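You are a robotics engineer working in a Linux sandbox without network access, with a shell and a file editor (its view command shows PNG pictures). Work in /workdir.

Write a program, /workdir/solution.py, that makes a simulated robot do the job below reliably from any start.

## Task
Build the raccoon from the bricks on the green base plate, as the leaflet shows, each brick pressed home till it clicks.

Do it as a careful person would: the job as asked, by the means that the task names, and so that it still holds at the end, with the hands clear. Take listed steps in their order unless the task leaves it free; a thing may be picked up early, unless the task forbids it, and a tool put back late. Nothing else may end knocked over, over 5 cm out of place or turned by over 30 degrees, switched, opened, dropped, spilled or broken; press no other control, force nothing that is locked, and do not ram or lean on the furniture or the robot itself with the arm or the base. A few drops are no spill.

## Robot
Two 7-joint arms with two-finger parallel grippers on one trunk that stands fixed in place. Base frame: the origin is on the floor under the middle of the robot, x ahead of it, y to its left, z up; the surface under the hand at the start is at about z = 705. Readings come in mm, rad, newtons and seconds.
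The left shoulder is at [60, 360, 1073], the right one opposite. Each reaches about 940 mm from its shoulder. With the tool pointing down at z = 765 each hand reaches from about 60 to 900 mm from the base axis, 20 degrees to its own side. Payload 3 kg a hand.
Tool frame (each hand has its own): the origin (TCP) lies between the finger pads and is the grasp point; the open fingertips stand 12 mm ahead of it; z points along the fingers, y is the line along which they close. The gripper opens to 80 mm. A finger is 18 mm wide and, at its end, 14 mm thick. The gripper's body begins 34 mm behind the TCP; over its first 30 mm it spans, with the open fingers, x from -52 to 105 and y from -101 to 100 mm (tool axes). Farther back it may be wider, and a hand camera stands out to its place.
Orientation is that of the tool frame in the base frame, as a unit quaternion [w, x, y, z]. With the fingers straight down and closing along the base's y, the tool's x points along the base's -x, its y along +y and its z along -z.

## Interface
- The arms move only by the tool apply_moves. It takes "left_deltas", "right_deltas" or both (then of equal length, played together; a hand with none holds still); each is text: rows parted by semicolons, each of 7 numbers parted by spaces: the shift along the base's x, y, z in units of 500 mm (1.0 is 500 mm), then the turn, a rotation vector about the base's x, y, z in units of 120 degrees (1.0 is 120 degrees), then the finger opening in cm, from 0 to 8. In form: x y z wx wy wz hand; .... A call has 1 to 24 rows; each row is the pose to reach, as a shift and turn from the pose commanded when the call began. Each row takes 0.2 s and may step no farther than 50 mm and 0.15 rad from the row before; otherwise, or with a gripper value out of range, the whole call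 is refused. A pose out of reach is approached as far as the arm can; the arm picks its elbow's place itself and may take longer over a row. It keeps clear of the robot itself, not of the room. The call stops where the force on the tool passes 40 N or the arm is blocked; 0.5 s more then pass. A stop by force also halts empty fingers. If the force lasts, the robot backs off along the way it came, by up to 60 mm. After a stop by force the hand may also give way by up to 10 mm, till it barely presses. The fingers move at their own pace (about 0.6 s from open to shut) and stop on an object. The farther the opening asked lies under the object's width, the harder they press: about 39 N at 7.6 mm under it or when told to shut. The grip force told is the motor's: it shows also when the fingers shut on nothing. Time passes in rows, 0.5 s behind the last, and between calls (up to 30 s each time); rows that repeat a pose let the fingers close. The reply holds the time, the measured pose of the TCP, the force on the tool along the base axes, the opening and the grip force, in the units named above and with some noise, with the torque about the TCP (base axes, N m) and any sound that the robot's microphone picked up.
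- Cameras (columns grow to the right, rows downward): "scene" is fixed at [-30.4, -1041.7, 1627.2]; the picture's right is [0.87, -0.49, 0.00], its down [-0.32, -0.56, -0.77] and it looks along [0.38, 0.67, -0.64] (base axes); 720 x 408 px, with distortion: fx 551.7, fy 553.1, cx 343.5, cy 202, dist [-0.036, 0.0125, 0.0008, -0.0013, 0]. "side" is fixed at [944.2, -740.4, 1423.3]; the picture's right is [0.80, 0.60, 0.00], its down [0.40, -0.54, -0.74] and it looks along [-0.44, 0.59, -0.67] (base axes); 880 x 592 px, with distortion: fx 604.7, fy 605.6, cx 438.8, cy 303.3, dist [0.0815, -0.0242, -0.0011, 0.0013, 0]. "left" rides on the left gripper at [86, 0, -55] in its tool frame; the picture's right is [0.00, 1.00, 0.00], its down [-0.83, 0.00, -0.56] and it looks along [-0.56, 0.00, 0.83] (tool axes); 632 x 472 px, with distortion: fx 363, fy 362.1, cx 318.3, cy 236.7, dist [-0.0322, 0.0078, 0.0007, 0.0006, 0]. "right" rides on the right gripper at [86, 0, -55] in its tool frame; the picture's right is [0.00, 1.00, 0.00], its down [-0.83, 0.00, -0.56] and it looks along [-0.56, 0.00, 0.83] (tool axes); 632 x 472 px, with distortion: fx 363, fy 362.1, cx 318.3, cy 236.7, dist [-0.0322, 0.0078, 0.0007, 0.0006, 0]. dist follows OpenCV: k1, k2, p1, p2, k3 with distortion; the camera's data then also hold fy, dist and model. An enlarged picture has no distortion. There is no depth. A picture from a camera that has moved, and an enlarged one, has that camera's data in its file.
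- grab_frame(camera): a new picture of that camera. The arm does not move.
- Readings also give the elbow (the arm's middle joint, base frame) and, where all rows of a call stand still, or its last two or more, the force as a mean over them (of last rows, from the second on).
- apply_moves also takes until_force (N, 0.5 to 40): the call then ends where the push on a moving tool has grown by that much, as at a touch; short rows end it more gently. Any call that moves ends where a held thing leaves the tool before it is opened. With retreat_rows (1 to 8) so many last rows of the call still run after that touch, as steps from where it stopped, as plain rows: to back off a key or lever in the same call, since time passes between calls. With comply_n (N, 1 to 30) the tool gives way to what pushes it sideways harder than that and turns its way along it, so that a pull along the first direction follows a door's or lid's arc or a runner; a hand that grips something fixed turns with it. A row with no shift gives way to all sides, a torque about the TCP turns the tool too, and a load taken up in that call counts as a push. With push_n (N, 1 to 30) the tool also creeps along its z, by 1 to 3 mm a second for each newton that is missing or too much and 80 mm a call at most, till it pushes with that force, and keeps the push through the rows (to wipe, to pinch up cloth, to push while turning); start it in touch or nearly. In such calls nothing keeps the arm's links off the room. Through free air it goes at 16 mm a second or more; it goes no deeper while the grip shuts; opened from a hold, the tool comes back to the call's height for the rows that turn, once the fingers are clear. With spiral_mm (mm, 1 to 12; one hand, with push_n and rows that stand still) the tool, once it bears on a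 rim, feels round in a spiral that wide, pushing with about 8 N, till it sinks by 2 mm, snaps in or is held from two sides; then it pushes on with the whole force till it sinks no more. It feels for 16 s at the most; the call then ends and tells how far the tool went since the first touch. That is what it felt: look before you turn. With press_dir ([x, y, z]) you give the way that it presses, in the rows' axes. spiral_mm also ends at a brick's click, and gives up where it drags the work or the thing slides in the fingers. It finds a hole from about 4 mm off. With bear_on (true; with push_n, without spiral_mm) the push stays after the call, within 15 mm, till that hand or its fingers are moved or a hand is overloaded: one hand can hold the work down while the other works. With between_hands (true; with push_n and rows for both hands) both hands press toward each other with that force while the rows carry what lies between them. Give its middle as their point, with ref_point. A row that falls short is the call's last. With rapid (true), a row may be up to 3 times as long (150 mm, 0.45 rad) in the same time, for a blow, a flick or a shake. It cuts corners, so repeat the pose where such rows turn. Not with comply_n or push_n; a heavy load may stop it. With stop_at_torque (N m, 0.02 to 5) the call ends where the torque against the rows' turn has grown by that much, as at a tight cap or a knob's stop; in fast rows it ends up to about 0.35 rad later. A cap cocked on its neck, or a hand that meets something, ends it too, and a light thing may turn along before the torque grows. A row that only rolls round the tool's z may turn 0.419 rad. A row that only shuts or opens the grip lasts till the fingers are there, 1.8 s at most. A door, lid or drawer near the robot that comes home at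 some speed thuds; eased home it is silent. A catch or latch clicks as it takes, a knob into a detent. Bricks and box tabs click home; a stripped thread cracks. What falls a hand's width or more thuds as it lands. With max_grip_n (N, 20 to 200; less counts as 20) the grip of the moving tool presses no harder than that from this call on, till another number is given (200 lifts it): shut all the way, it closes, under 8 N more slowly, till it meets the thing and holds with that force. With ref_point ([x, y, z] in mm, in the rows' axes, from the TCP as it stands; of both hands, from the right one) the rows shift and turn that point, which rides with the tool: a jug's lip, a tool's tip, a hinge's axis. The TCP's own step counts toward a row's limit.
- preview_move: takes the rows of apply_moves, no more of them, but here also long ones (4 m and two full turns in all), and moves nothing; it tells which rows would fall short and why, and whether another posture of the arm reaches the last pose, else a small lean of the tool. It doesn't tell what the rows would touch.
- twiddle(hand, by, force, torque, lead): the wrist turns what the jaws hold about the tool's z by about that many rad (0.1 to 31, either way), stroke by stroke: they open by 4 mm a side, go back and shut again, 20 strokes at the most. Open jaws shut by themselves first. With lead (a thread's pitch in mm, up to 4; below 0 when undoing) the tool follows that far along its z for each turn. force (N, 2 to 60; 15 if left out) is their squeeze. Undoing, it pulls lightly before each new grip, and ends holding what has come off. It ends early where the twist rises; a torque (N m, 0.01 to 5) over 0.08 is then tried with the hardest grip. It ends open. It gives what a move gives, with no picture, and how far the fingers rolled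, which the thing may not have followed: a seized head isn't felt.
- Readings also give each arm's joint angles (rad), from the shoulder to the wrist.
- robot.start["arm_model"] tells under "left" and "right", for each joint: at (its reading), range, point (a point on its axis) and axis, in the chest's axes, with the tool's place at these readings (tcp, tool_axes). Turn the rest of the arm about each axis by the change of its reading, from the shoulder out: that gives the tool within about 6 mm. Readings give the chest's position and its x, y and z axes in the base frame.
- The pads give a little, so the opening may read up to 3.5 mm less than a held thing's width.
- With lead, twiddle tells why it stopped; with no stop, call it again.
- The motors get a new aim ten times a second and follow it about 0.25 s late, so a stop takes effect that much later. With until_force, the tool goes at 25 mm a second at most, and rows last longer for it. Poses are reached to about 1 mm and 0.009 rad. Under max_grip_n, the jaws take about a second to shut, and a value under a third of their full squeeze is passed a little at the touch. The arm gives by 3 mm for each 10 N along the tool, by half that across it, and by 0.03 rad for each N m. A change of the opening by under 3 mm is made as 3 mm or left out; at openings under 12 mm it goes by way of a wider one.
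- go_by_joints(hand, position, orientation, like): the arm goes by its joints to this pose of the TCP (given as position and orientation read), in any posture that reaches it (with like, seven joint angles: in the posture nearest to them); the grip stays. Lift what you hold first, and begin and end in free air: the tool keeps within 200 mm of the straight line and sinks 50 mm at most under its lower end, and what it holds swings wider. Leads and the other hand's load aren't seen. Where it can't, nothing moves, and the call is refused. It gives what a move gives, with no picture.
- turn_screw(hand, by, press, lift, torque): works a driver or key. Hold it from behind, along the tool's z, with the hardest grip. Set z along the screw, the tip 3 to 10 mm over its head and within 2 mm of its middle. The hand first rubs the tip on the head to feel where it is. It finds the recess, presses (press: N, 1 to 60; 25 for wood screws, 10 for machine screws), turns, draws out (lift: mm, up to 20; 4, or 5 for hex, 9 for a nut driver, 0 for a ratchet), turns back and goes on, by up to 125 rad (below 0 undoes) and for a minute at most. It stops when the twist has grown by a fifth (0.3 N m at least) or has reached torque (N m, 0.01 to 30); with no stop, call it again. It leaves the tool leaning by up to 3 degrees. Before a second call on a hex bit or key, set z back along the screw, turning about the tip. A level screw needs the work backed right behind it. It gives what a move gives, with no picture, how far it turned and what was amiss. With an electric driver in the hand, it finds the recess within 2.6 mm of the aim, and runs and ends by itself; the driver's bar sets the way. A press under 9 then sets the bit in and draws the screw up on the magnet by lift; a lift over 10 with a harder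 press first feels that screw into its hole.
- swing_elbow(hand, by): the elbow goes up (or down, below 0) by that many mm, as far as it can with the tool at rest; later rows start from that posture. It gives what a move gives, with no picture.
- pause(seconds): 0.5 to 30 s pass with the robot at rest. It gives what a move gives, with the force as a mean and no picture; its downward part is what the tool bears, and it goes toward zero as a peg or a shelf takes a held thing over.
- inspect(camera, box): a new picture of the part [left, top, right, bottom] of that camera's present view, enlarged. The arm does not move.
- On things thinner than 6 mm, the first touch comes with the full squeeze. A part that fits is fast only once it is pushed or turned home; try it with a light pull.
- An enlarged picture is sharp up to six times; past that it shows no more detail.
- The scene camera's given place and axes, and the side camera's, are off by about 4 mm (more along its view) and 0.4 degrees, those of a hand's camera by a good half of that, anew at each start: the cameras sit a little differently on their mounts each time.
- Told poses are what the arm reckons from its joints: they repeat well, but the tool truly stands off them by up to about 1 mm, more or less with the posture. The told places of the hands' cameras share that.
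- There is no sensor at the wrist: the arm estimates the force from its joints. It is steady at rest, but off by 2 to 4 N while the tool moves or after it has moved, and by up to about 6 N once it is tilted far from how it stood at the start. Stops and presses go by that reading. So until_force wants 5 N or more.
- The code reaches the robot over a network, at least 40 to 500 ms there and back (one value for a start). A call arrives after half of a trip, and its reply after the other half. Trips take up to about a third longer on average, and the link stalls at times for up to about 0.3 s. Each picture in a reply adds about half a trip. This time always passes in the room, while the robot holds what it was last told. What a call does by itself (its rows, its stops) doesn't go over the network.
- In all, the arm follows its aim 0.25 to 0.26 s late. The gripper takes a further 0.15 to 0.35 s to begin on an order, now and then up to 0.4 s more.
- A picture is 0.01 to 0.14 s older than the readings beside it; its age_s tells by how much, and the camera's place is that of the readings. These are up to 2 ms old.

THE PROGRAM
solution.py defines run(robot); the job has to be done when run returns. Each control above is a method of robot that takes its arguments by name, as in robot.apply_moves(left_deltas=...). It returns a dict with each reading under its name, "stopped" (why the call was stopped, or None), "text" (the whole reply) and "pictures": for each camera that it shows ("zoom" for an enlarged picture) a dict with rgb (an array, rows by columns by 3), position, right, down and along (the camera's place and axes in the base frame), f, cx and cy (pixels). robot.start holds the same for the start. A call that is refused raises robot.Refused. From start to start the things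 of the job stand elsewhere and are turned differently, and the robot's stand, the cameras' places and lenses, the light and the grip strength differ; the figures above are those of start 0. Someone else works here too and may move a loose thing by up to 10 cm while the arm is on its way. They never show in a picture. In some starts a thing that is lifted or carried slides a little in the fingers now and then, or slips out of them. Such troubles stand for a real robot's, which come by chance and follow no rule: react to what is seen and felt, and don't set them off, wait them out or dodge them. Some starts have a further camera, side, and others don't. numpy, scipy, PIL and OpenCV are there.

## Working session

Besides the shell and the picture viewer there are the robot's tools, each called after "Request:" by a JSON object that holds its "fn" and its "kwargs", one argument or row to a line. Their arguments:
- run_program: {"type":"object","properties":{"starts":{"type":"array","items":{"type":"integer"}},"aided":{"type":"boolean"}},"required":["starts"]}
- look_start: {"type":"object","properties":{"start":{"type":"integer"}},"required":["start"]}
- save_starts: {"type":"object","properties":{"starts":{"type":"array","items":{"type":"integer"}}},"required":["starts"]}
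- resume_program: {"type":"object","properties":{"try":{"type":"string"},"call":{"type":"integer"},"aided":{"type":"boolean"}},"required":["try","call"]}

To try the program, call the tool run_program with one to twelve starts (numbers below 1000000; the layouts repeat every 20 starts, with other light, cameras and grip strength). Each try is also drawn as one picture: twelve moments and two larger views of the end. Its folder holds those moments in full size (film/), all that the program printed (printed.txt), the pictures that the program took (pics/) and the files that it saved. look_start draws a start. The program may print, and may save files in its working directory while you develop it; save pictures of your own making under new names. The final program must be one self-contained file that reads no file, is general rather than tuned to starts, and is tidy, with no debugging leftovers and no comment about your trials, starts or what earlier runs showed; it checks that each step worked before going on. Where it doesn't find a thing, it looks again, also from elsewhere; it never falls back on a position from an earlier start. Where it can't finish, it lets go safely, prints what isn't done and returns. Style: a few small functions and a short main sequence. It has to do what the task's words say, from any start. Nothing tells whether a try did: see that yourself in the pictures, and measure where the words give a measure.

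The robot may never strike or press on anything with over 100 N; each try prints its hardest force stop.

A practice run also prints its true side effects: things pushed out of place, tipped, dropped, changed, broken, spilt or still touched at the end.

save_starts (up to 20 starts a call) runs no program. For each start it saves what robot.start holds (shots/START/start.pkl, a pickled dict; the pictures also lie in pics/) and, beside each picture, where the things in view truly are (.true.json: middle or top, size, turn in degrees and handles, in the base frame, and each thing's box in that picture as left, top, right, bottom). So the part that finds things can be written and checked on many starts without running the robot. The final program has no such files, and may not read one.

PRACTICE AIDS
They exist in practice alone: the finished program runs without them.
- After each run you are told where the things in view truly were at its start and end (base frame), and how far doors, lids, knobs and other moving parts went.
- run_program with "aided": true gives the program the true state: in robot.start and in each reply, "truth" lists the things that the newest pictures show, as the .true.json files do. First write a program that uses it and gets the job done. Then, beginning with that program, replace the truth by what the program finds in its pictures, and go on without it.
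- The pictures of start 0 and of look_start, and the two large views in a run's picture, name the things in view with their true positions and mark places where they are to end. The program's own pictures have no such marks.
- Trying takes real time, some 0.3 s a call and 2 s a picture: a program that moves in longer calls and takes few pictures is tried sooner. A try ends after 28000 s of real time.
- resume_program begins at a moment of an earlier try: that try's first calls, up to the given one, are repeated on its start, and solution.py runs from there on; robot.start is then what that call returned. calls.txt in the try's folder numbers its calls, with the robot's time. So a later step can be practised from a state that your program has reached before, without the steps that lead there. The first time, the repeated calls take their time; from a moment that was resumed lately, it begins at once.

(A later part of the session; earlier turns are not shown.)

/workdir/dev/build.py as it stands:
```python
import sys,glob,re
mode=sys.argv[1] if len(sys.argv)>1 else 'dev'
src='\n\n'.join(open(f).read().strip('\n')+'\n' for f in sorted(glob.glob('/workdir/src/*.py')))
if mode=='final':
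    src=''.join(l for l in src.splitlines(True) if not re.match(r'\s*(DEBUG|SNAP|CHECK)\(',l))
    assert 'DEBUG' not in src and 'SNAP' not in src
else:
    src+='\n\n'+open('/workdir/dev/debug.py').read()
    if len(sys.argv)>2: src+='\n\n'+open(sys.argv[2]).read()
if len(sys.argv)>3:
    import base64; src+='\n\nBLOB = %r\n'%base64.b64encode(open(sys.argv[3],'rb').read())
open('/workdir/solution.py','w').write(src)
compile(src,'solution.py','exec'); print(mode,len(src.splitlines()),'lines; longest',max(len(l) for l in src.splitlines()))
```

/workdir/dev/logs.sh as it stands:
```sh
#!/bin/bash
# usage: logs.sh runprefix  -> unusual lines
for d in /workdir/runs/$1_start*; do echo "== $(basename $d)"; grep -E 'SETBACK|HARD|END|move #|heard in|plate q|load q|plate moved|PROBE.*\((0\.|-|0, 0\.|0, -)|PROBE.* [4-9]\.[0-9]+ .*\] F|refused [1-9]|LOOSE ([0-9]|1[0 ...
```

```bash
cd /workdir && grep -n -B8 -A14 'missed the brick' runs/028_start27/log.txt | cut -c1-220; ls runs/028_start27/s*_c1[89]* runs/028_start27/s*_c20*; sed -n 185,194p runs/028_start27/calls.txt
```

```text
55-[295.6 #175]     press F [-0.9 -2.9 22.3] None op 30.7
56-[297.0 #176]     press F [-0.6 -2.4 19.4] None op 30.7
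57-[298.4 #177]     press F [-2.1 -3.6 24.5] None op 30.7
58-[299.8 #178]     press F [ 1.8 -3.6 22.7] click op 31.1
59-[299.8 #178]   SEATED grey 2x6 True F [ 1.8 -3.6 22.7] held [ -0.46   0.28 -20.5 ] flip -1.0
60-[303.8 #182]   VERIFY q 0.85 [-0.16 -0.   -0.24  0.    0.12  0.02] clicks 4
61-[309.0 #186] plan 2x2 right cost 0.1 [ 0.   0.  20.5] 42.0 wrist [-9.41 12.4 ] r 567 refused 0
62-[314.1 #189]   hover q 0.89 [ 1.22 -0.45  0.77  0.03  0.1   0.23] z 711.4
63:[321.0 #192] SETBACK the fingers missed the brick
64-[346.6 #208] recognise 2x4 q 0.86 [376.43 220.02 709.78] spot [375.6  214.97 709.8 ]
65-[346.6 #209] recognise 2x2 q 0.87 [391.9  105.59 709.65] spot [390.71 106.28 709.8 ]
66-[346.6 #210] recognise 2x2 q 0.89 [448.85 233.08 709.96] spot [447.87 231.53 709.8 ]
67-[346.6 #211] recognise 2x4 q 0.90 [442.55 147.12 709.77] spot [442.1  158.44 709.8 ]
68-[346.6 #212] recognise 2x6 q 0.88 [307.53 213.13 710.35] spot [305.66 212.34 709.8 ]
69-[346.6 #213] recognise slope q 0.93 [300.45 103.52 710.6 ] spot [298.79 103.93 709.8 ]
70-[360.5 #217] plan 2x2 right cost 0.1 [ 0.   0.  20.5] 42.0 wrist [-14.59  12.29] r 572 refused 0
71-[368.4 #220]   hover q 0.92 [0.22 0.5  1.91 0.03 0.03 0.16] z 711.6
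72-[392.1 #233]     touch F [-2.  -0.4 11.1] None
73-[393.5 #234]     press F [ 1.5 -0.3 11.6] None op 30.7
74-[394.9 #235]     press F [ 1.4 -0.3 11.8] click op 30.7
75-[394.9 #235]   SEATED white 2x2 True F [ 1.4 -0.3 11.8] held [  0.24   0.15 -20.67] flip -1.0
76-[399.6 #239]   VERIFY q 0.85 [-0.16 -0.02 -0.04  0.1  -0.06  0.1 ] clicks 5
77-[404.3 #243] plan slope right cost 0.9 [ 3.   0.  20.5] 42.0 wrist [-99.57   1.64] r 255 refused 0
runs/028_start27/s004_c20_plate.jpg
runs/028_start27/s059_c182_plate.jpg
runs/028_start27/s060_c182_verify.jpg
runs/028_start27/s061_c189_hover.jpg
runs/028_start27/s062_c201_plate.jpg
runs/028_start27/s063_c207_wide.jpg
runs/028_start27/s064_c208_recognise.jpg
runs/028_start27/s065_c209_recognise.jpg
185 309.5 s preview_move
186 310.0 s preview_move
187 311.6 s apply_moves
188 314.1 s apply_moves
189 314.6 s inspect
190 316.1 s apply_moves
191 318.7 s apply_moves
192 321.0 s apply_moves
193 322.6 s apply_moves
194 323.1 s preview_move
```

```bash
cd /workdir && python3 dev/build.py dev; du -sh runs; df -h /workdir | tail -1
```

```text
dev 1350 lines; longest 287
3.5G	runs
/dev/vda        252G  5.0G   77G   7% /
```

Request:
{"fn": "run_program", "kwargs": {
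  "starts": [16,19,24,25,26,28,29,30,31,32,33,34]
}}

```text
start 16: the program ran to its end; ended at 725 s after 506 calls; force stops 0; side effects: none; picture: runs/029_start16/film.png
truly, at the start (base frame, mm): light green base plate middle [439.0, -105.0, 710.0], turned 170.0 degrees; black two-by-three brick middle [471.0, 218.0, 723.0], turned 95.0 degrees; black two-by-three brick middle [408.0, -410.0, 723.0], turned 56.0 degrees; black two-by-two brick middle [557.0, -322.0, 723.0], turned 157.0 degrees; grey two-by-six brick middle [477.0, -331.0, 723.0], turned 99.0 degrees; white two-by-two brick middle [548.0, 159.0, 723.0], turned 90.0 degrees; white two-by-two brick middle [534.0, 332.0, 723.0], turned 90.0 degrees; grey two-by-two sloped brick middle [449.0, -469.0, 723.0], turned -55.0 degrees; grey two-by-two sloped brick middle [574.0, -397.0, 723.0], turned 81.0 degrees; black two-by-two sloped brick middle [401.0, 186.0, 723.0], turned 95.0 degrees; white two-by-four brick middle [464.0, 311.0, 723.0], turned -85.0 degrees; black two-by-six brick middle [396.0, 296.0, 723.0], turned -87.0 degrees; grey two-by-four brick middle [538.0, 246.0, 723.0], turned 95.0 degrees; black two-by-two sloped brick middle [397.0, -320.0, 723.0], turned 48.0 degrees; black two-by-two sloped brick middle [559.0, -455.0, 723.0], turned 39.0 degrees; wooden play tray middle [476.0, 231.0, 712.0], turned -86.0 degrees
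truly, at the end (base frame, mm): light green base plate middle [446.0, -110.0, 710.0], turned 170.0 degrees; black two-by-three brick middle [460.0, -121.0, 723.0], turned 80.0 degrees; black two-by-three brick middle [397.0, -109.0, 723.0], turned 80.0 degrees; black two-by-two brick middle [493.0, -119.0, 723.0], turned 80.0 degrees; grey two-by-six brick middle [430.0, -107.0, 742.0], turned 170.0 degrees; white two-by-two brick middle [493.0, -118.0, 742.0], turned 170.0 degrees; white two-by-two brick middle [430.0, -107.0, 762.0], turned 170.0 degrees; grey two-by-two sloped brick middle [462.0, -113.0, 761.0], turned -10.0 degrees; grey two-by-two sloped brick middle [399.0, -102.0, 762.0], turned 170.0 degrees; black two-by-two sloped brick middle [446.0, -110.0, 838.0], turned 170.0 degrees; white two-by-four brick middle [430.0, -107.0, 781.0], turned -10.0 degrees; black two-by-six brick middle [430.0, -107.0, 800.0], turned -10.0 degrees; grey two-by-four brick middle [430.0, -107.0, 819.0], turned 170.0 degrees; black two-by-two sloped brick middle [414.0, -104.0, 838.0], turned -10.0 degrees; black two-by-two sloped brick middle [493.0, -118.0, 762.0], turned 170.0 degrees; wooden play tray middle [476.0, 231.0, 712.0], turned -86.0 degrees
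truly, parts that move: left birch drawer slides from 0 (shut) to 304 (open) mm: 0 at the start, 0 to 0 on the way, 0 at the end
Setback with the black 2x6 brick: the brick is not where it was seen.
The raccoon is built.

start 19: the program ran to its end; ended at 625 s after 459 calls; force stops 0; side effects: none; picture: runs/029_start19/film.png
truly, at the start (base frame, mm): light green base plate middle [365.0, -59.0, 710.0], turned 28.0 degrees; black two-by-three brick middle [367.0, 213.0, 723.0], turned 91.0 degrees; black two-by-three brick middle [314.0, -370.0, 723.0], turned -12.0 degrees; black two-by-two brick middle [364.0, -467.0, 723.0], turned -133.0 degrees; grey two-by-six brick middle [390.0, -304.0, 723.0], turned 89.0 degrees; white two-by-two brick middle [440.0, 148.0, 723.0], turned 85.0 degrees; white two-by-two brick middle [439.0, 322.0, 723.0], turned 86.0 degrees; grey two-by-two sloped brick middle [398.0, -396.0, 723.0], turned -32.0 degrees; grey two-by-two sloped brick middle [444.0, -330.0, 723.0], turned -116.0 degrees; black two-by-two sloped brick middle [295.0, 187.0, 723.0], turned 91.0 degrees; white two-by-four brick middle [367.0, 306.0, 723.0], turned -89.0 degrees; black two-by-six brick middle [298.0, 297.0, 723.0], turned -91.0 degrees; grey two-by-four brick middle [436.0, 236.0, 723.0], turned 90.0 degrees; black two-by-two sloped brick middle [459.0, -437.0, 723.0], turned -116.0 degrees; black two-by-two sloped brick middle [322.0, -270.0, 723.0], turned -95.0 degrees; green stacking ring middle [665.0, -215.0, 714.0], turned -90.0 degrees
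truly, at the end (base frame, mm): light green base plate middle [371.0, -62.0, 710.0], turned 26.0 degrees; black two-by-three brick middle [411.0, -33.0, 723.0], turned 116.0 degrees; black two-by-three brick middle [353.0, -62.0, 723.0], turned 116.0 degrees; black two-by-two brick middle [328.0, -83.0, 723.0], turned -154.0 degrees; grey two-by-six brick middle [386.0, -55.0, 742.0], turned 26.0 degrees; white two-by-two brick middle [328.0, -83.0, 742.0], turned 26.0 degrees; white two-by-two brick middle [386.0, -55.0, 761.0], turned 26.0 degrees; grey two-by-two sloped brick middle [414.0, -40.0, 761.0], turned 26.0 degrees; grey two-by-two sloped brick middle [357.0, -69.0, 762.0], turned -154.0 degrees; black two-by-two sloped brick middle [328.0, -83.0, 762.0], turned 26.0 degrees; white two-by-four brick middle [386.0, -55.0, 781.0], turned -154.0 degrees; black two-by-six brick middle [386.0, -55.0, 800.0], turned -154.0 degrees; grey two-by-four brick middle [386.0, -54.0, 819.0], turned 26.0 degrees; black two-by-two sloped brick middle [400.0, -47.0, 838.0], turned -154.0 degrees; black two-by-two sloped brick middle [371.0, -62.0, 838.0], turned 26.0 degrees; wooden play tray middle [396.0, -353.0, 712.0], turned -93.0 degrees
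truly, parts that move: left birch drawer slides from 0 (shut) to 304 (open) mm: 0 at the start, 0 to 0 on the way, 0 at the end
The raccoon is built.

start 24: the program ran to its end; ended at 606 s after 487 calls; force stops 1, the hardest at 40 N; side effects: none; picture: runs/029_start24/film.png
truly, at the start (base frame, mm): light green base plate middle [492.0, -162.0, 710.0], turned 49.0 degrees; black two-by-three brick middle [540.0, 187.0, 723.0], turned 96.0 degrees; black two-by-three brick middle [439.0, -441.0, 723.0], turned 88.0 degrees; black two-by-two brick middle [587.0, -512.0, 723.0], turned -54.0 degrees; grey two-by-six brick middle [536.0, -435.0, 723.0], turned 177.0 degrees; white two-by-two brick middle [618.0, 128.0, 723.0], turned 90.0 degrees; white two-by-two brick middle [602.0, 301.0, 723.0], turned 91.0 degrees; grey two-by-two sloped brick middle [520.0, -365.0, 723.0], turned -129.0 degrees; grey two-by-two sloped brick middle [595.0, -380.0, 723.0], turned 107.0 degrees; black two-by-two sloped brick middle [470.0, 154.0, 723.0], turned 96.0 degrees; white two-by-four brick middle [532.0, 279.0, 723.0], turned -84.0 degrees; black two-by-six brick middle [464.0, 264.0, 723.0], turned -86.0 degrees; grey two-by-four brick middle [606.0, 215.0, 723.0], turned 95.0 degrees; black two-by-two sloped brick middle [529.0, -535.0, 723.0], turned -155.0 degrees; black two-by-two sloped brick middle [433.0, -378.0, 723.0], turned 44.0 degrees; wooden play tray middle [545.0, 200.0, 712.0], turned -86.0 degrees
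truly, at the end (base frame, mm): light green base plate middle [500.0, -166.0, 710.0], turned 47.0 degrees; black two-by-three brick middle [484.0, -173.0, 723.0], turned 137.0 degrees; black two-by-three brick middle [527.0, -125.0, 723.0], turned 137.0 degrees; black two-by-two brick middle [468.0, -201.0, 723.0], turned -43.0 degrees; grey two-by-six brick middle [511.0, -154.0, 742.0], turned -133.0 degrees; white two-by-two brick middle [511.0, -154.0, 762.0], turned 47.0 degrees; white two-by-two brick middle [468.0, -201.0, 742.0], turned 47.0 degrees; grey two-by-two sloped brick middle [490.0, -178.0, 762.0], turned -133.0 degrees; grey two-by-two sloped brick middle [533.0, -131.0, 762.0], turned 47.0 degrees; black two-by-two sloped brick middle [501.0, -166.0, 838.0], turned 47.0 degrees; white two-by-four brick middle [511.0, -155.0, 781.0], turned -133.0 degrees; black two-by-six brick middle [512.0, -155.0, 800.0], turned -133.0 degrees; grey two-by-four brick middle [512.0, -155.0, 819.0], turned 47.0 degrees; black two-by-two sloped brick middle [522.0, -143.0, 838.0], turned -133.0 degrees; black two-by-two sloped brick middle [468.0, -201.0, 761.0], turned 47.0 degrees; wooden play tray middle [545.0, 200.0, 712.0], turned -86.0 degrees
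truly, parts that move: left birch drawer slides from 0 (shut) to 304 (open) mm: 0 at the start, 0 to 0 on the way, 0 at the end
The raccoon is built.

start 25: the program ran to its end; ended at 701 s after 543 calls; force stops 0; side effects: none; picture: runs/029_start25/film.png
truly, at the start (base frame, mm): light green base plate middle [381.0, -199.0, 710.0], turned -91.0 degrees; black two-by-three brick middle [371.0, 52.0, 723.0], turned 85.0 degrees; black two-by-three brick middle [310.0, -430.0, 723.0], turned -168.0 degrees; black two-by-two brick middle [452.0, -394.0, 723.0], turned 85.0 degrees; grey two-by-six brick middle [379.0, -415.0, 723.0], turned 83.0 degrees; white two-by-two brick middle [436.0, -20.0, 723.0], turned 79.0 degrees; white two-by-two brick middle [453.0, 153.0, 723.0], turned 80.0 degrees; grey two-by-two sloped brick middle [338.0, -633.0, 717.0], turned -68.0 degrees; grey two-by-two sloped brick middle [308.0, -525.0, 723.0], turned -160.0 degrees; black two-by-two sloped brick middle [296.0, 34.0, 723.0], turned 85.0 degrees; white two-by-four brick middle [380.0, 145.0, 723.0], turned -95.0 degrees; black two-by-six brick middle [311.0, 143.0, 723.0], turned -97.0 degrees; grey two-by-four brick middle [441.0, 68.0, 723.0], turned 84.0 degrees; black two-by-two sloped brick middle [357.0, -573.0, 723.0], turned 85.0 degrees; black two-by-two sloped brick middle [400.0, -517.0, 723.0], turned 153.0 degrees; leaflet middle [673.0, 3.0, 838.0], turned -83.0 degrees
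truly, at the end (base frame, mm): light green base plate middle [387.0, -197.0, 710.0], turned -93.0 degrees; black two-by-three brick middle [381.0, -149.0, 723.0], turned -3.0 degrees; black two-by-three brick middle [378.0, -213.0, 723.0], turned 177.0 degrees; black two-by-two brick middle [385.0, -245.0, 723.0], turned 177.0 degrees; grey two-by-six brick middle [388.0, -181.0, 742.0], turned 87.0 degrees; white two-by-two brick middle [385.0, -245.0, 742.0], turned 87.0 degrees; white two-by-two brick middle [388.0, -181.0, 762.0], turned 87.0 degrees; grey two-by-two sloped brick middle [386.0, -213.0, 762.0], turned -93.0 degrees; grey two-by-two sloped brick middle [389.0, -149.0, 762.0], turned 87.0 degrees; black two-by-two sloped brick middle [385.0, -245.0, 761.0], turned 87.0 degrees; white two-by-four brick middle [388.0, -181.0, 781.0], turned -93.0 degrees; black two-by-six brick middle [388.0, -181.0, 800.0], turned -93.0 degrees; grey two-by-four brick middle [388.0, -181.0, 819.0], turned 87.0 degrees; black two-by-two sloped brick middle [387.0, -197.0, 839.0], turned 87.0 degrees; black two-by-two sloped brick middle [389.0, -165.0, 838.0], turned -93.0 degrees; green hexagon block middle [608.0, -599.0, 724.0], turned -39.0 degrees
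truly, parts that move: left birch drawer slides from 0 (shut) to 304 (open) mm: 0 at the start, 0 to 0 on the way, 0 at the end
Setback with the black 2x2 brick: the brick is not where it was seen.
Setback with the grey slope brick: the fingers met something beside the brick.
Setback with the grey slope brick: the fingers met something beside the brick.
The raccoon is built.

start 26: the program ran to its end; ended at 1000 s after 738 calls; force stops 0; side effects: none; picture: runs/029_start26/film.png
truly, at the start (base frame, mm): light green base plate middle [342.0, -138.0, 710.0], turned 175.0 degrees; black two-by-three brick middle [384.0, 168.0, 723.0], turned 102.0 degrees; black two-by-three brick middle [300.0, -366.0, 723.0], turned -106.0 degrees; black two-by-two brick middle [329.0, -522.0, 723.0], turned -58.0 degrees; grey two-by-six brick middle [459.0, -383.0, 723.0], turned 179.0 degrees; white two-by-two brick middle [469.0, 119.0, 723.0], turned 97.0 degrees; white two-by-two brick middle [433.0, 289.0, 723.0], turned 97.0 degrees; grey two-by-two sloped brick middle [442.0, -515.0, 723.0], turned -113.0 degrees; grey two-by-two sloped brick middle [469.0, -441.0, 723.0], turned -133.0 degrees; black two-by-two sloped brick middle [319.0, 129.0, 723.0], turned 102.0 degrees; white two-by-four brick middle [366.0, 260.0, 723.0], turned -78.0 degrees; black two-by-six brick middle [301.0, 237.0, 723.0], turned -80.0 degrees; grey two-by-four brick middle [447.0, 204.0, 723.0], turned 102.0 degrees; black two-by-two sloped brick middle [305.0, -643.0, 717.0], turned -14.0 degrees; black two-by-two sloped brick middle [411.0, -569.0, 723.0], turned -10.0 degrees; leaflet middle [694.0, -9.0, 838.0], turned -90.0 degrees
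truly, at the end (base frame, mm): light green base plate middle [348.0, -143.0, 710.0], turned 175.0 degrees; black two-by-three brick middle [299.0, -146.0, 723.0], turned 85.0 degrees; black two-by-three brick middle [363.0, -152.0, 723.0], turned -95.0 degrees; black two-by-two brick middle [395.0, -147.0, 723.0], turned -95.0 degrees; grey two-by-six brick middle [332.0, -141.0, 742.0], turned -5.0 degrees; white two-by-two brick middle [395.0, -147.0, 742.0], turned -5.0 degrees; white two-by-two brick middle [332.0, -141.0, 762.0], turned -5.0 degrees; grey two-by-two sloped brick middle [364.0, -144.0, 762.0], turned -5.0 degrees; grey two-by-two sloped brick middle [300.0, -138.0, 762.0], turned 175.0 degrees; black two-by-two sloped brick middle [316.0, -140.0, 838.0], turned -5.0 degrees; white two-by-four brick middle [332.0, -141.0, 781.0], turned 175.0 degrees; black two-by-six brick middle [332.0, -141.0, 800.0], turned 175.0 degrees; grey two-by-four brick middle [332.0, -141.0, 819.0], turned -5.0 degrees; black two-by-two sloped brick middle [348.0, -143.0, 838.0], turned 175.0 degrees; black two-by-two sloped brick middle [395.0, -147.0, 762.0], turned 175.0 degrees; wooden play tray middle [388.0, 182.0, 712.0], turned -79.0 degrees
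truly, parts that move: left birch drawer slides from 0 (shut) to 304 (open) mm: 0 at the start, 0 to 0 on the way, 0 at the end; middle birch drawer slides from 0 (shut) to 304 (open) mm: 0 at the start, 0 to 0 on the way, 0 at the end
Setback with the black 2x2 brick: the brick is not where it was seen.
Setback with the black slope brick: the brick does not find its studs.
The raccoon is built.

start 28: the program ran to its end; ended at 742 s after 478 calls; force stops 0; side effects: none; picture: runs/029_start28/film.png
truly, at the start (base frame, mm): light green base plate middle [319.0, -172.0, 710.0], turned -59.0 degrees; black two-by-three brick middle [352.0, 130.0, 723.0], turned 90.0 degrees; black two-by-three brick middle [292.0, -520.0, 723.0], turned -11.0 degrees; black two-by-two brick middle [466.0, -559.0, 723.0], turned 80.0 degrees; grey two-by-six brick middle [377.0, -392.0, 723.0], turned 91.0 degrees; white two-by-two brick middle [425.0, 64.0, 723.0], turned 85.0 degrees; white two-by-two brick middle [425.0, 238.0, 723.0], turned 85.0 degrees; grey two-by-two sloped brick middle [365.0, -561.0, 723.0], turned -55.0 degrees; grey two-by-two sloped brick middle [444.0, -481.0, 723.0], turned -61.0 degrees; black two-by-two sloped brick middle [280.0, 104.0, 723.0], turned 90.0 degrees; white two-by-four brick middle [353.0, 223.0, 723.0], turned -90.0 degrees; black two-by-six brick middle [284.0, 214.0, 723.0], turned -92.0 degrees; grey two-by-four brick middle [421.0, 152.0, 723.0], turned 90.0 degrees; black two-by-two sloped brick middle [348.0, -641.0, 717.0], turned 104.0 degrees; black two-by-two sloped brick middle [299.0, -467.0, 723.0], turned 76.0 degrees; blue stacking ring middle [585.0, -370.0, 714.0], turned -90.0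 degrees
truly, at the end (base frame, mm): light green base plate middle [327.0, -177.0, 710.0], turned -58.0 degrees; black two-by-three brick middle [295.0, -140.0, 723.0], turned 31.0 degrees; black two-by-three brick middle [328.0, -194.0, 723.0], turned 32.0 degrees; black two-by-two brick middle [352.0, -218.0, 723.0], turned -149.0 degrees; grey two-by-six brick middle [318.0, -163.0, 742.0], turned 122.0 degrees; white two-by-two brick middle [352.0, -218.0, 742.0], turned 122.0 degrees; white two-by-two brick middle [318.0, -163.0, 762.0], turned 122.0 degrees; grey two-by-two sloped brick middle [302.0, -136.0, 762.0], turned 121.0 degrees; grey two-by-two sloped brick middle [335.0, -190.0, 762.0], turned -59.0 degrees; black two-by-two sloped brick middle [352.0, -218.0, 761.0], turned 122.0 degrees; white two-by-four brick middle [319.0, -163.0, 781.0], turned -58.0 degrees; black two-by-six brick middle [319.0, -163.0, 800.0], turned -58.0 degrees; grey two-by-four brick middle [319.0, -163.0, 819.0], turned 122.0 degrees; black two-by-two sloped brick middle [311.0, -149.0, 838.0], turned -58.0 degrees; black two-by-two sloped brick middle [327.0, -176.0, 838.0], turned 121.0 degrees; wooden play tray middle [359.0, 142.0, 712.0], turned -91.0 degrees
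truly, parts that move: left birch drawer slides from 0 (shut) to 304 (open) mm: 0 at the start, 0 to 0 on the way, 0 at the end; middle birch drawer slides from 0 (shut) to 304 (open) mm: 0 at the start, 0 to 0 on the way, 0 at the end
The raccoon is built.

start 29: the program ran to its end; ended at 570 s after 499 calls; force stops 0; side effects: none; picture: runs/029_start29/film.png
truly, at the start (base frame, mm): light green base plate middle [446.0, -80.0, 710.0], turned -46.0 degrees; black two-by-three brick middle [439.0, 182.0, 723.0], turned 89.0 degrees; black two-by-three brick middle [420.0, -462.0, 723.0], turned 116.0 degrees; black two-by-two brick middle [353.0, -354.0, 723.0], turned 128.0 degrees; grey two-by-six brick middle [425.0, -309.0, 723.0], turned 95.0 degrees; white two-by-two brick middle [510.0, 115.0, 723.0], turned 84.0 degrees; white two-by-two brick middle [514.0, 289.0, 723.0], turned 84.0 degrees; grey two-by-two sloped brick middle [480.0, -416.0, 723.0], turned 115.0 degrees; grey two-by-two sloped brick middle [533.0, -388.0, 723.0], turned -90.0 degrees; black two-by-two sloped brick middle [367.0, 158.0, 723.0], turned 89.0 degrees; white two-by-four brick middle [442.0, 275.0, 723.0], turned -91.0 degrees; black two-by-six brick middle [373.0, 268.0, 723.0], turned -93.0 degrees; grey two-by-four brick middle [509.0, 203.0, 723.0], turned 89.0 degrees; black two-by-two sloped brick middle [347.0, -409.0, 723.0], turned -96.0 degrees; black two-by-two sloped brick middle [353.0, -282.0, 723.0], turned -89.0 degrees; wooden play tray middle [446.0, 195.0, 712.0], turned -93.0 degrees
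truly, at the end (base frame, mm): light green base plate middle [458.0, -83.0, 710.0], turned -46.0 degrees; black two-by-three brick middle [419.0, -55.0, 723.0], turned 44.0 degrees; black two-by-three brick middle [463.0, -101.0, 723.0], turned 44.0 degrees; black two-by-two brick middle [492.0, -118.0, 723.0], turned -136.0 degrees; grey two-by-six brick middle [447.0, -72.0, 742.0], turned 134.0 degrees; white two-by-two brick middle [492.0, -118.0, 742.0], turned 134.0 degrees; white two-by-two brick middle [447.0, -72.0, 762.0], turned 134.0 degrees; grey two-by-two sloped brick middle [424.0, -49.0, 762.0], turned 134.0 degrees; grey two-by-two sloped brick middle [469.0, -95.0, 762.0], turned -46.0 degrees; black two-by-two sloped brick middle [492.0, -118.0, 762.0], turned 134.0 degrees; white two-by-four brick middle [447.0, -72.0, 781.0], turned -46.0 degrees; black two-by-six brick middle [447.0, -72.0, 800.0], turned -46.0 degrees; grey two-by-four brick middle [447.0, -72.0, 819.0], turned 134.0 degrees; black two-by-two sloped brick middle [458.0, -83.0, 839.0], turned 135.0 degrees; black two-by-two sloped brick middle [436.0, -61.0, 838.0], turned -45.0 degrees; wooden play tray middle [436.0, -357.0, 712.0], turned -87.0 degrees
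truly, parts that move: left birch drawer slides from 0 (shut) to 304 (open) mm: 0 at the start, 0 to 0 on the way, 0 at the end
Setback with the black 2x3 brick: the brick is not where it was seen.
The raccoon is built.

start 30: the program ran to its end; ended at 568 s after 470 calls; force stops 0; side effects: none; picture: runs/029_start30/film.png
truly, at the start (base frame, mm): light green base plate middle [372.0, -15.0, 710.0], turned 161.0 degrees; black two-by-three brick middle [417.0, 252.0, 723.0], turned 96.0 degrees; black two-by-three brick middle [354.0, -355.0, 723.0], turned 91.0 degrees; black two-by-two brick middle [347.0, -430.0, 723.0], turned -99.0 degrees; grey two-by-six brick middle [417.0, -335.0, 723.0], turned 67.0 degrees; white two-by-two brick middle [495.0, 193.0, 723.0], turned 90.0 degrees; white two-by-two brick middle [480.0, 366.0, 723.0], turned 91.0 degrees; grey two-by-two sloped brick middle [506.0, -334.0, 723.0], turned 74.0 degrees; grey two-by-two sloped brick middle [484.0, -419.0, 723.0], turned 16.0 degrees; black two-by-two sloped brick middle [348.0, 219.0, 723.0], turned 96.0 degrees; white two-by-four brick middle [409.0, 344.0, 723.0], turned -84.0 degrees; black two-by-six brick middle [342.0, 329.0, 723.0], turned -86.0 degrees; grey two-by-four brick middle [484.0, 280.0, 723.0], turned 95.0 degrees; black two-by-two sloped brick middle [375.0, -529.0, 717.0], turned 118.0 degrees; black two-by-two sloped brick middle [353.0, -256.0, 723.0], turned 6.0 degrees; wooden play tray middle [422.0, 264.0, 712.0], turned -86.0 degrees
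truly, at the end (base frame, mm): light green base plate middle [377.0, -14.0, 710.0], turned 161.0 degrees; black two-by-three brick middle [329.0, -6.0, 723.0], turned 71.0 degrees; black two-by-three brick middle [390.0, -27.0, 723.0], turned 71.0 degrees; black two-by-two brick middle [423.0, -30.0, 723.0], turned 71.0 degrees; grey two-by-six brick middle [362.0, -9.0, 742.0], turned 161.0 degrees; white two-by-two brick middle [423.0, -30.0, 742.0], turned 161.0 degrees; white two-by-two brick middle [362.0, -9.0, 762.0], turned 71.0 degrees; grey two-by-two sloped brick middle [392.0, -19.0, 761.0], turned -19.0 degrees; grey two-by-two sloped brick middle [332.0, 1.0, 762.0], turned 161.0 degrees; black two-by-two sloped brick middle [423.0, -30.0, 762.0], turned 161.0 degrees; white two-by-four brick middle [362.0, -9.0, 781.0], turned -19.0 degrees; black two-by-six brick middle [362.0, -9.0, 800.0], turned -19.0 degrees; grey two-by-four brick middle [362.0, -9.0, 819.0], turned 161.0 degrees; black two-by-two sloped brick middle [347.0, -4.0, 838.0], turned -19.0 degrees; black two-by-two sloped brick middle [377.0, -14.0, 838.0], turned 161.0 degrees; wooden play tray middle [435.0, -350.0, 712.0], turned -90.0 degrees
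truly, parts that move: left birch drawer slides from 0 (shut) to 304 (open) mm: 0 at the start, 0 to 0 on the way, 0 at the end; middle birch drawer slides from 0 (shut) to 304 (open) mm: 0 at the start, 0 to 0 on the way, 0 at the end
The raccoon is built.

start 31: the program ran to its end; ended at 797 s after 486 calls; force stops 0; side effects: none; picture: runs/029_start31/film.png
truly, at the start (base frame, mm): light green base plate middle [416.0, -97.0, 710.0], turned -16.0 degrees; black two-by-three brick middle [455.0, 153.0, 723.0], turned 90.0 degrees; black two-by-three brick middle [403.0, -543.0, 723.0], turned 70.0 degrees; black two-by-two brick middle [550.0, -382.0, 723.0], turned 86.0 degrees; grey two-by-six brick middle [483.0, -385.0, 723.0], turned 90.0 degrees; white two-by-two brick middle [526.0, 86.0, 723.0], turned 84.0 degrees; white two-by-two brick middle [529.0, 260.0, 723.0], turned 85.0 degrees; grey two-by-two sloped brick middle [467.0, -560.0, 723.0], turned -93.0 degrees; grey two-by-two sloped brick middle [548.0, -532.0, 723.0], turned -148.0 degrees; black two-by-two sloped brick middle [382.0, 128.0, 723.0], turned 90.0 degrees; white two-by-four brick middle [456.0, 246.0, 723.0], turned -90.0 degrees; black two-by-six brick middle [388.0, 238.0, 723.0], turned -92.0 degrees; grey two-by-four brick middle [524.0, 174.0, 723.0], turned 89.0 degrees; black two-by-two sloped brick middle [581.0, -427.0, 723.0], turned 179.0 degrees; black two-by-two sloped brick middle [425.0, -370.0, 723.0], turned 84.0 degrees; wooden play tray middle [461.0, 165.0, 712.0], turned -92.0 degrees
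truly, at the end (base frame, mm): light green base plate middle [425.0, -99.0, 710.0], turned -15.0 degrees; black two-by-three brick middle [376.0, -94.0, 723.0], turned 75.0 degrees; black two-by-three brick middle [438.0, -111.0, 723.0], turned 75.0 degrees; black two-by-two brick middle [471.0, -112.0, 723.0], turned 165.0 degrees; grey two-by-six brick middle [409.0, -95.0, 742.0], turned 165.0 degrees; white two-by-two brick middle [409.0, -95.0, 762.0], turned 165.0 degrees; white two-by-two brick middle [471.0, -112.0, 742.0], turned 165.0 degrees; grey two-by-two sloped brick middle [440.0, -103.0, 762.0], turned -15.0 degrees; grey two-by-two sloped brick middle [378.0, -87.0, 762.0], turned 165.0 degrees; black two-by-two sloped brick middle [425.0, -99.0, 838.0], turned 165.0 degrees; white two-by-four brick middle [409.0, -95.0, 781.0], turned -15.0 degrees; black two-by-six brick middle [409.0, -95.0, 800.0], turned -15.0 degrees; grey two-by-four brick middle [409.0, -95.0, 819.0], turned 165.0 degrees; black two-by-two sloped brick middle [394.0, -91.0, 839.0], turned -15.0 degrees; black two-by-two sloped brick middle [471.0, -112.0, 762.0], turned 165.0 degrees; wooden play tray middle [490.0, -434.0, 712.0], turned -91.0 degrees
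truly, parts that move: left birch drawer slides from 0 (shut) to 304 (open) mm: 0 at the start, 0 to 0 on the way, 0 at the end
Setback with the black 2x3 brick: the brick is not where it was seen.
The raccoon is built.

start 32: the program ran to its end; ended at 539 s after 458 calls; force stops 0; side effects: none; picture: runs/029_start32/film.png
truly, at the start (base frame, mm): light green base plate middle [374.0, -1.0, 710.0], turned -55.0 degrees; black two-by-three brick middle [422.0, 261.0, 723.0], turned 90.0 degrees; black two-by-three brick middle [410.0, -298.0, 723.0], turned -58.0 degrees; black two-by-two brick middle [367.0, -410.0, 723.0], turned -142.0 degrees; grey two-by-six brick middle [506.0, -263.0, 723.0], turned -138.0 degrees; white two-by-two brick middle [494.0, 195.0, 723.0], turned 85.0 degrees; white two-by-two brick middle [496.0, 369.0, 723.0], turned 85.0 degrees; grey two-by-two sloped brick middle [454.0, -451.0, 723.0], turned 16.0 degrees; grey two-by-two sloped brick middle [523.0, -416.0, 723.0], turned 51.0 degrees; black two-by-two sloped brick middle [350.0, 236.0, 723.0], turned 90.0 degrees; white two-by-four brick middle [424.0, 354.0, 723.0], turned -90.0 degrees; black two-by-six brick middle [355.0, 346.0, 723.0], turned -92.0 degrees; grey two-by-four brick middle [492.0, 283.0, 723.0], turned 90.0 degrees; black two-by-two sloped brick middle [477.0, -350.0, 723.0], turned -5.0 degrees; black two-by-two sloped brick middle [354.0, -264.0, 723.0], turned -91.0 degrees; green stacking ring middle [715.0, -215.0, 714.0], turned -90.0 degrees
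truly, at the end (base frame, mm): light green base plate middle [379.0, -2.0, 710.0], turned -56.0 degrees; black two-by-three brick middle [346.0, 33.0, 723.0], turned 34.0 degrees; black two-by-three brick middle [381.0, -20.0, 723.0], turned -146.0 degrees; black two-by-two brick middle [406.0, -42.0, 723.0], turned -56.0 degrees; grey two-by-six brick middle [370.0, 11.0, 742.0], turned -56.0 degrees; white two-by-two brick middle [406.0, -42.0, 742.0], turned 124.0 degrees; white two-by-two brick middle [370.0, 11.0, 762.0], turned 34.0 degrees; grey two-by-two sloped brick middle [388.0, -16.0, 762.0], turned -56.0 degrees; grey two-by-two sloped brick middle [352.0, 37.0, 762.0], turned 124.0 degrees; black two-by-two sloped brick middle [379.0, -2.0, 838.0], turned 124.0 degrees; white two-by-four brick middle [370.0, 11.0, 781.0], turned -56.0 degrees; black two-by-six brick middle [370.0, 11.0, 800.0], turned -56.0 degrees; grey two-by-four brick middle [370.0, 11.0, 819.0], turned 124.0 degrees; black two-by-two sloped brick middle [406.0, -42.0, 762.0], turned 124.0 degrees; black two-by-two sloped brick middle [361.0, 24.0, 839.0], turned -56.0 degrees; wooden play tray middle [434.0, -342.0, 712.0], turned -89.0 degrees
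truly, parts that move: left birch drawer slides from 0 (shut) to 304 (open) mm: 0 at the start, 0 to 0 on the way, 0 at the end
The raccoon is built.

start 33: the program ran to its end; ended at 624 s after 489 calls; force stops 0; side effects: none; picture: runs/029_start33/film.png
truly, at the start (base frame, mm): light green base plate middle [310.0, -35.0, 710.0], turned -121.0 degrees; black two-by-three brick middle [391.0, 240.0, 723.0], turned 95.0 degrees; black two-by-three brick middle [376.0, -327.0, 723.0], turned -122.0 degrees; black two-by-two brick middle [283.0, -364.0, 723.0], turned 86.0 degrees; grey two-by-six brick middle [427.0, -206.0, 723.0], turned -148.0 degrees; white two-by-two brick middle [468.0, 181.0, 723.0], turned 90.0 degrees; white two-by-two brick middle [454.0, 354.0, 723.0], turned 90.0 degrees; grey two-by-two sloped brick middle [432.0, -485.0, 717.0], turned -130.0 degrees; grey two-by-two sloped brick middle [455.0, -314.0, 723.0], turned 101.0 degrees; black two-by-two sloped brick middle [321.0, 208.0, 723.0], turned 95.0 degrees; white two-by-four brick middle [384.0, 333.0, 723.0], turned -85.0 degrees; black two-by-six brick middle [316.0, 318.0, 723.0], turned -87.0 degrees; grey two-by-four brick middle [458.0, 268.0, 723.0], turned 95.0 degrees; black two-by-two sloped brick middle [473.0, -379.0, 723.0], turned -148.0 degrees; black two-by-two sloped brick middle [314.0, -248.0, 723.0], turned 11.0 degrees; wooden play tray middle [397.0, 253.0, 712.0], turned -86.0 degrees
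truly, at the end (base frame, mm): light green base plate middle [314.0, -36.0, 710.0], turned -122.0 degrees; black two-by-three brick middle [299.0, -45.0, 723.0], turned 149.0 degrees; black two-by-three brick middle [333.0, 9.0, 723.0], turned -31.0 degrees; black two-by-two brick middle [289.0, -77.0, 723.0], turned 58.0 degrees; grey two-by-six brick middle [323.0, -22.0, 742.0], turned -121.0 degrees; white two-by-two brick middle [289.0, -77.0, 742.0], turned 58.0 degrees; white two-by-two brick middle [323.0, -22.0, 762.0], turned 59.0 degrees; grey two-by-two sloped brick middle [306.0, -49.0, 762.0], turned -121.0 degrees; grey two-by-two sloped brick middle [340.0, 5.0, 762.0], turned 58.0 degrees; black two-by-two sloped brick middle [289.0, -77.0, 762.0], turned 58.0 degrees; white two-by-four brick middle [323.0, -22.0, 781.0], turned -121.0 degrees; black two-by-six brick middle [323.0, -22.0, 800.0], turned -121.0 degrees; grey two-by-four brick middle [323.0, -22.0, 819.0], turned 59.0 degrees; black two-by-two sloped brick middle [331.0, -9.0, 838.0], turned -121.0 degrees; black two-by-two sloped brick middle [315.0, -36.0, 838.0], turned 59.0 degrees; green hexagon block middle [608.0, -449.0, 724.0], turned -39.0 degrees
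truly, parts that move: left birch drawer slides from 0 (shut) to 304 (open) mm: 0 at the start, 0 to 0 on the way, 0 at the end; middle birch drawer slides from 0 (shut) to 304 (open) mm: 0 at the start, 0 to 0 on the way, 0 at the end
Setback with the black 2x3 brick: the brick is not where it was seen.
The raccoon is built.

start 34: the program ran to its end; ended at 531 s after 469 calls; force stops 0; side effects: none; picture: runs/029_start34/film.png
truly, at the start (base frame, mm): light green base plate middle [471.0, -140.0, 710.0], turned -97.0 degrees; black two-by-three brick middle [442.0, 148.0, 723.0], turned 92.0 degrees; black two-by-three brick middle [423.0, -583.0, 723.0], turned -170.0 degrees; black two-by-two brick middle [485.0, -383.0, 723.0], turned 96.0 degrees; grey two-by-six brick middle [417.0, -417.0, 723.0], turned 94.0 degrees; white two-by-two brick middle [516.0, 84.0, 723.0], turned 86.0 degrees; white two-by-two brick middle [513.0, 258.0, 723.0], turned 87.0 degrees; grey two-by-two sloped brick middle [520.0, -570.0, 723.0], turned -44.0 degrees; grey two-by-two sloped brick middle [333.0, -518.0, 723.0], turned -163.0 degrees; black two-by-two sloped brick middle [371.0, 121.0, 723.0], turned 91.0 degrees; white two-by-four brick middle [441.0, 241.0, 723.0], turned -89.0 degrees; black two-by-six brick middle [373.0, 231.0, 723.0], turned -91.0 degrees; grey two-by-four brick middle [511.0, 172.0, 723.0], turned 91.0 degrees; black two-by-two sloped brick middle [472.0, -512.0, 723.0], turned -15.0 degrees; black two-by-two sloped brick middle [346.0, -389.0, 723.0], turned -90.0 degrees; leaflet middle [700.0, -40.0, 838.0], turned -88.0 degrees
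truly, at the end (base frame, mm): light green base plate middle [476.0, -141.0, 710.0], turned -98.0 degrees; black two-by-three brick middle [466.0, -156.0, 723.0], turned -8.0 degrees; black two-by-three brick middle [475.0, -93.0, 723.0], turned 172.0 degrees; black two-by-two brick middle [470.0, -189.0, 723.0], turned 172.0 degrees; grey two-by-six brick middle [479.0, -126.0, 742.0], turned 82.0 degrees; white two-by-two brick middle [470.0, -189.0, 742.0], turned 82.0 degrees; white two-by-two brick middle [479.0, -126.0, 761.0], turned 82.0 degrees; grey two-by-two sloped brick middle [483.0, -94.0, 762.0], turned 82.0 degrees; grey two-by-two sloped brick middle [474.0, -157.0, 762.0], turned -98.0 degrees; black two-by-two sloped brick middle [477.0, -141.0, 838.0], turned 82.0 degrees; white two-by-four brick middle [479.0, -126.0, 781.0], turned -98.0 degrees; black two-by-six brick middle [479.0, -126.0, 800.0], turned -98.0 degrees; grey two-by-four brick middle [479.0, -126.0, 819.0], turned 82.0 degrees; black two-by-two sloped brick middle [470.0, -189.0, 762.0], turned 82.0 degrees; black two-by-two sloped brick middle [481.0, -110.0, 838.0], turned -98.0 degrees; wooden play tray middle [428.0, -466.0, 712.0], turned -88.0 degrees
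truly, parts that move: left birch drawer slides from 0 (shut) to 304 (open) mm: 0 at the start, 0 to 0 on the way, 0 at the end
The raccoon is built.
```

```bash
cd /workdir; dev/logs.sh 029 210 | grep -v 'load q 0.[89]'
```

```text
== 029_start16
[301.9 #207]   PROBE white 2x2 (0, 0) [ 1.22 -0.37  4.25 -0.08 -0.07 -0.05] F [-2.9  3.2 16.2] held [  1.45   0.39 -20.34]
[534.3 #369] SETBACK the brick is not where it was seen
[724.9 #506] END todo 0 calls 506 real 1061 cpu 28
== 029_start19
[598.7 #442]   load q 0.75 moved [-2.21 -0.44  0.2   0.06  0.88  0.12]
[624.7 #459] END todo 0 calls 459 real 912 cpu 24
== 029_start24
[338.9 #265]   PROBE white 2x2 (0, 0) [ 1.04  1.57  4.22  0.06 -0.03 -0.01] F [-3.9  3.  17.5] held [  0.36  -0.61 -20.65]
[442.4 #351]   PROBE white 2x4 (0, 0) [ 0.1   0.97  4.05 -0.15 -0.11 -0.21] F [-0.2  0.3 13.8] held [  0.18  -0.6  -20.2 ]
[455.5 #363]   move #363 left goal [ 508.5  -149.37  777.05] miss [-0.03  2.49 11.25  0.16 -0.26 -0.1 ] F [ 1.1 -0.7  1.8] op 30.8 {} ['heard: click', 'stops so far: 1, the hardest at 40 N', 'stopped in row 2 (
[606.1 #487] END todo 0 calls 487 real 927 cpu 25
== 029_start25
[173.8 #131] SETBACK the brick is not where it was seen
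[303.7 #242]   move #242 right goal [ 335.51 -629.27  726.75] miss [ 0.05 -0.23  4.45  0.08 -0.17  0.21] F [-0.8 -1.3  0.8] op 41.9 {'until_force': 9} ["stopped in row 8 (right hand): the force on the tool chan
[303.7 #242] SETBACK the fingers met something beside the brick
[414.4 #323]   move #323 right goal [ 335.63 -629.15  726.03] miss [ 0.39 -0.46  5.17  0.08  0.1  -0.19] F [-2.6 -1.3  0.4] op 41.9 {'until_force': 9} ["stopped in row 8 (right hand): the force on the tool chan
[414.4 #323] SETBACK the fingers met something beside the brick
[454.3 #350]   move #350 right goal [ 339.14 -469.81  734.42] miss [-0.35  0.31  4.98  0.23  0.12 -0.11] F [-0.8 -1.4 -0.2] op 30.5 {'until_force': 7} ["stopped in row 10 (right hand): the force on the tool cha
[454.3 #350] NOTE laid right [ 338.8 -469.5  739.4] lean 0.01 short 4.983260104288547 drop 1 up [ 0. -0.  1.] [-0.47  0.39  0.27  2.88  0.73 -0.15 -0.95]
[700.6 #543] END todo 0 calls 543 real 981 cpu 39
== 029_start26
[174.4 #118] plate q 0.70 stray 0.000 [ 342.03 -137.33  705.93    0.      0.     -0.08]
[186.0 #128]   move #128 right goal [ 329.02 -522.54  765.35] miss [108.74 137.83  40.08   0.21  -0.42  25.73] F [ 0.5 -0.7 -0.8] op 41.9 {} ["right hand out of reach, approached as far as the arm can: row 5 (r
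[186.0 #129] SETBACK the brick is not where it was seen
[202.8 #149] NOTE stray? 2x2 [ 328.57 -524.64  724.31] [('140 0.90', array([0.  , 0.01, 1.  ])), ('140 0.90', array([0.  , 0.01, 1.  ]))]
[218.7 #153] NOTE  second 0.4 115 0.83 up [-0.    0.01  1.  ] [ 329.12 -521.22  712.35] moved [-0.76 -0.41 -0.3  -0.2   0.2  -0.05]
[238.5 #165]   move #165 right goal [ 394.46 -452.9   727.07] miss [ 0.11 -0.1   5.13  0.11  0.12  0.11] F [-1.   0.1 -0.3] op 30.7 {'until_force': 7} ["stopped in row 10 (right hand): the force on the tool cha
[238.5 #165] NOTE laid right [ 394.6 -453.   732.2] lean 0.01 short 5.132899014591658 drop 1 up [-0. -0.  1.] [-1.    0.51  0.44  2.64 -1.38  0.22  0.77]
[718.3 #507]   move #507 right goal [ 346.53 -186.16  905.55] miss [ -70.25  255.79   -3.31   -0.2    -0.06 -100.56] F [ 0.   0.6 -0.4] op 30.7 {} ["right hand out of reach, approached as far as the arm can: ro
[720.1 #510]   move #510 right goal [ 332.78 -341.55  894.48] miss [-104.95   30.18    8.12   -0.02   -0.02  -41.34] F [ 0.3  0.7 -1.1] op 30.7 {'until_force': 10} ["right hand out of reach, approached as far a
[722.0 #513]   move #513 right goal [ 351.26 -143.51  856.36] miss [   0.88  308.09   46.21   -0.04   -0.05 -116.1 ] F [ 0.4  0.9 -1.1] op 30.7 {} ["right hand out of reach, approached as far as the arm can: ro
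[742.0 #532]   PROBE black slope (0, 0) [   4.24 -304.65   52.3     0.02   -0.35 -116.12] F [-0.2  1.2  0. ] held [  3.54   0.23 -21.06]
[763.6 #551]   PROBE black slope (0, 0) [   4.16 -304.43   52.13    0.05   -0.35 -116.13] F [ 0.7 -0.6  0.6] held [  3.54   0.22 -20.75]
[785.1 #570]   PROBE black slope (0.5, 0) [   3.85 -304.79   53.26    0.05   -0.36 -116.17] F [0.3 0.5 0. ] held [  3.34   0.2  -21.25]
[806.6 #589]   PROBE black slope (-0.5, 0) [   4.27 -304.79   54.02   -0.12   -0.07 -115.79] F [ 0.2 -1.4 -0.1] held [  3.18   0.25 -20.95]
[828.3 #608]   PROBE black slope (0, 0.4) [   3.29 -305.3    54.14   -0.12   -0.13 -115.83] F [ 0.4  0.3 -0.1] held [  3.24   0.13 -20.82]
[849.8 #627]   PROBE black slope (0, -0.4) [   3.7  -303.98   55.25   -0.11   -0.12 -115.83] F [0.7 1.4 0.3] held [  3.08   0.   -20.98]
[871.4 #646]   PROBE black slope (0.9, 0) [   2.56 -305.44   57.38   -0.12   -0.01 -115.82] F [0.2 0.3 0.8] held [  3.46   0.16 -20.98]
[893.3 #665]   PROBE black slope (-0.9, 0) [   5.04 -304.53   57.98   -0.27   -0.03 -115.84] F [-0.6 -0.3 -0.2] held [  3.61  -0.25 -20.98]
[915.0 #684]   PROBE black slope (0, 0) [   4.02 -304.94   57.38    0.39   -0.13 -115.83] F [-1.5 -0.2  0.2] held [  3.51   0.05 -21.02]
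[915.0 #684] SETBACK the brick does not find its studs
[917.8 #686]   move #686 right goal [ 351.13 -143.7   903.02] miss [   2.79  307.41   77.46   -0.12   -0.39 -115.94] F [ 0.4  0.5 -2.3] op 30.7 {} []
[922.7 #688]   move #688 right goal [377.36 206.41 756.74] miss [-87.21   8.46 156.26  -0.08   0.24  -4.13] F [-0.7  0.8 -0.6] op 30.7 {} ['right hand out of reach, approached as far as the arm can: row 14 (row
[923.9 #689]   move #689 right goal [371.6  147.01 853.61] miss [-27.81  -0.13  59.41  -0.02   0.08  -1.32] F [-0.5  0.2 -0.4] op 30.7 {'until_force': 7} ['right hand out of reach, approached as far as the arm 
[923.9 #689] NOTE laid right [370.3 119.4 913.1] lean 0.00 short 186.36031311522413 drop 181 up [0.   0.01 1.  ] [-1.34 -0.41  2.32  2.12  0.43  0.78 -0.79]
[926.2 #691]   move #691 right goal [370.3 119.4 913.1] miss [ 0. -0.  0.  0. -0.  0.] F [-0.6  0.2 -0.3] op 38.8 {} ['heard: thud']
[928.7 #694]   move #694 right goal [370.3 119.4 943.1] miss [  0.13   0.05 -30.     0.    -0.     0.  ] F [-0.4  0.2 -0.4] op 38.8 {} []
[999.6 #738] END todo 0 calls 738 real 1384 cpu 43
== 029_start28
[401.7 #261]   PROBE white 2x2 (0, 0) [ 1.38  0.28  4.14  0.   -0.01 -0.09] F [ 0.1  1.6 13.5] held [ -0.22  -0.61 -25.29]
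[742.2 #478] END todo 0 calls 478 real 1034 cpu 24
== 029_start29
[ 97.3 #74] SETBACK the brick is not where it was seen
[570.0 #499] END todo 0 calls 499 real 850 cpu 30
== 029_start30
[567.7 #470] END todo 0 calls 470 real 869 cpu 25
== 029_start31
[131.7 #73] SETBACK the brick is not where it was seen
[796.9 #486] END todo 0 calls 486 real 1085 cpu 29
== 029_start32
[212.8 #176]   move #176 right goal [364.97  10.27 744.33] miss [ 0.84 -2.06  7.87 -0.19 -0.    0.04] F [-0.9 -1.6 18.3] op 30.6 {} ['heard: pop']
[213.8 #177]   move #177 right goal [365.04  10.35 743.03] miss [ 0.81 -1.97  8.97 -0.14 -0.11  0.04] F [-1.  -2.  20.3] op 30.6 {} ['heard: click, click']
[539.4 #458] END todo 0 calls 458 real 804 cpu 23
== 029_start33
[107.7 #75] SETBACK the brick is not where it was seen
[624.0 #489] END todo 0 calls 489 real 937 cpu 29
== 029_start34
[530.9 #469] END todo 0 calls 469 real 801 cpu 24
```

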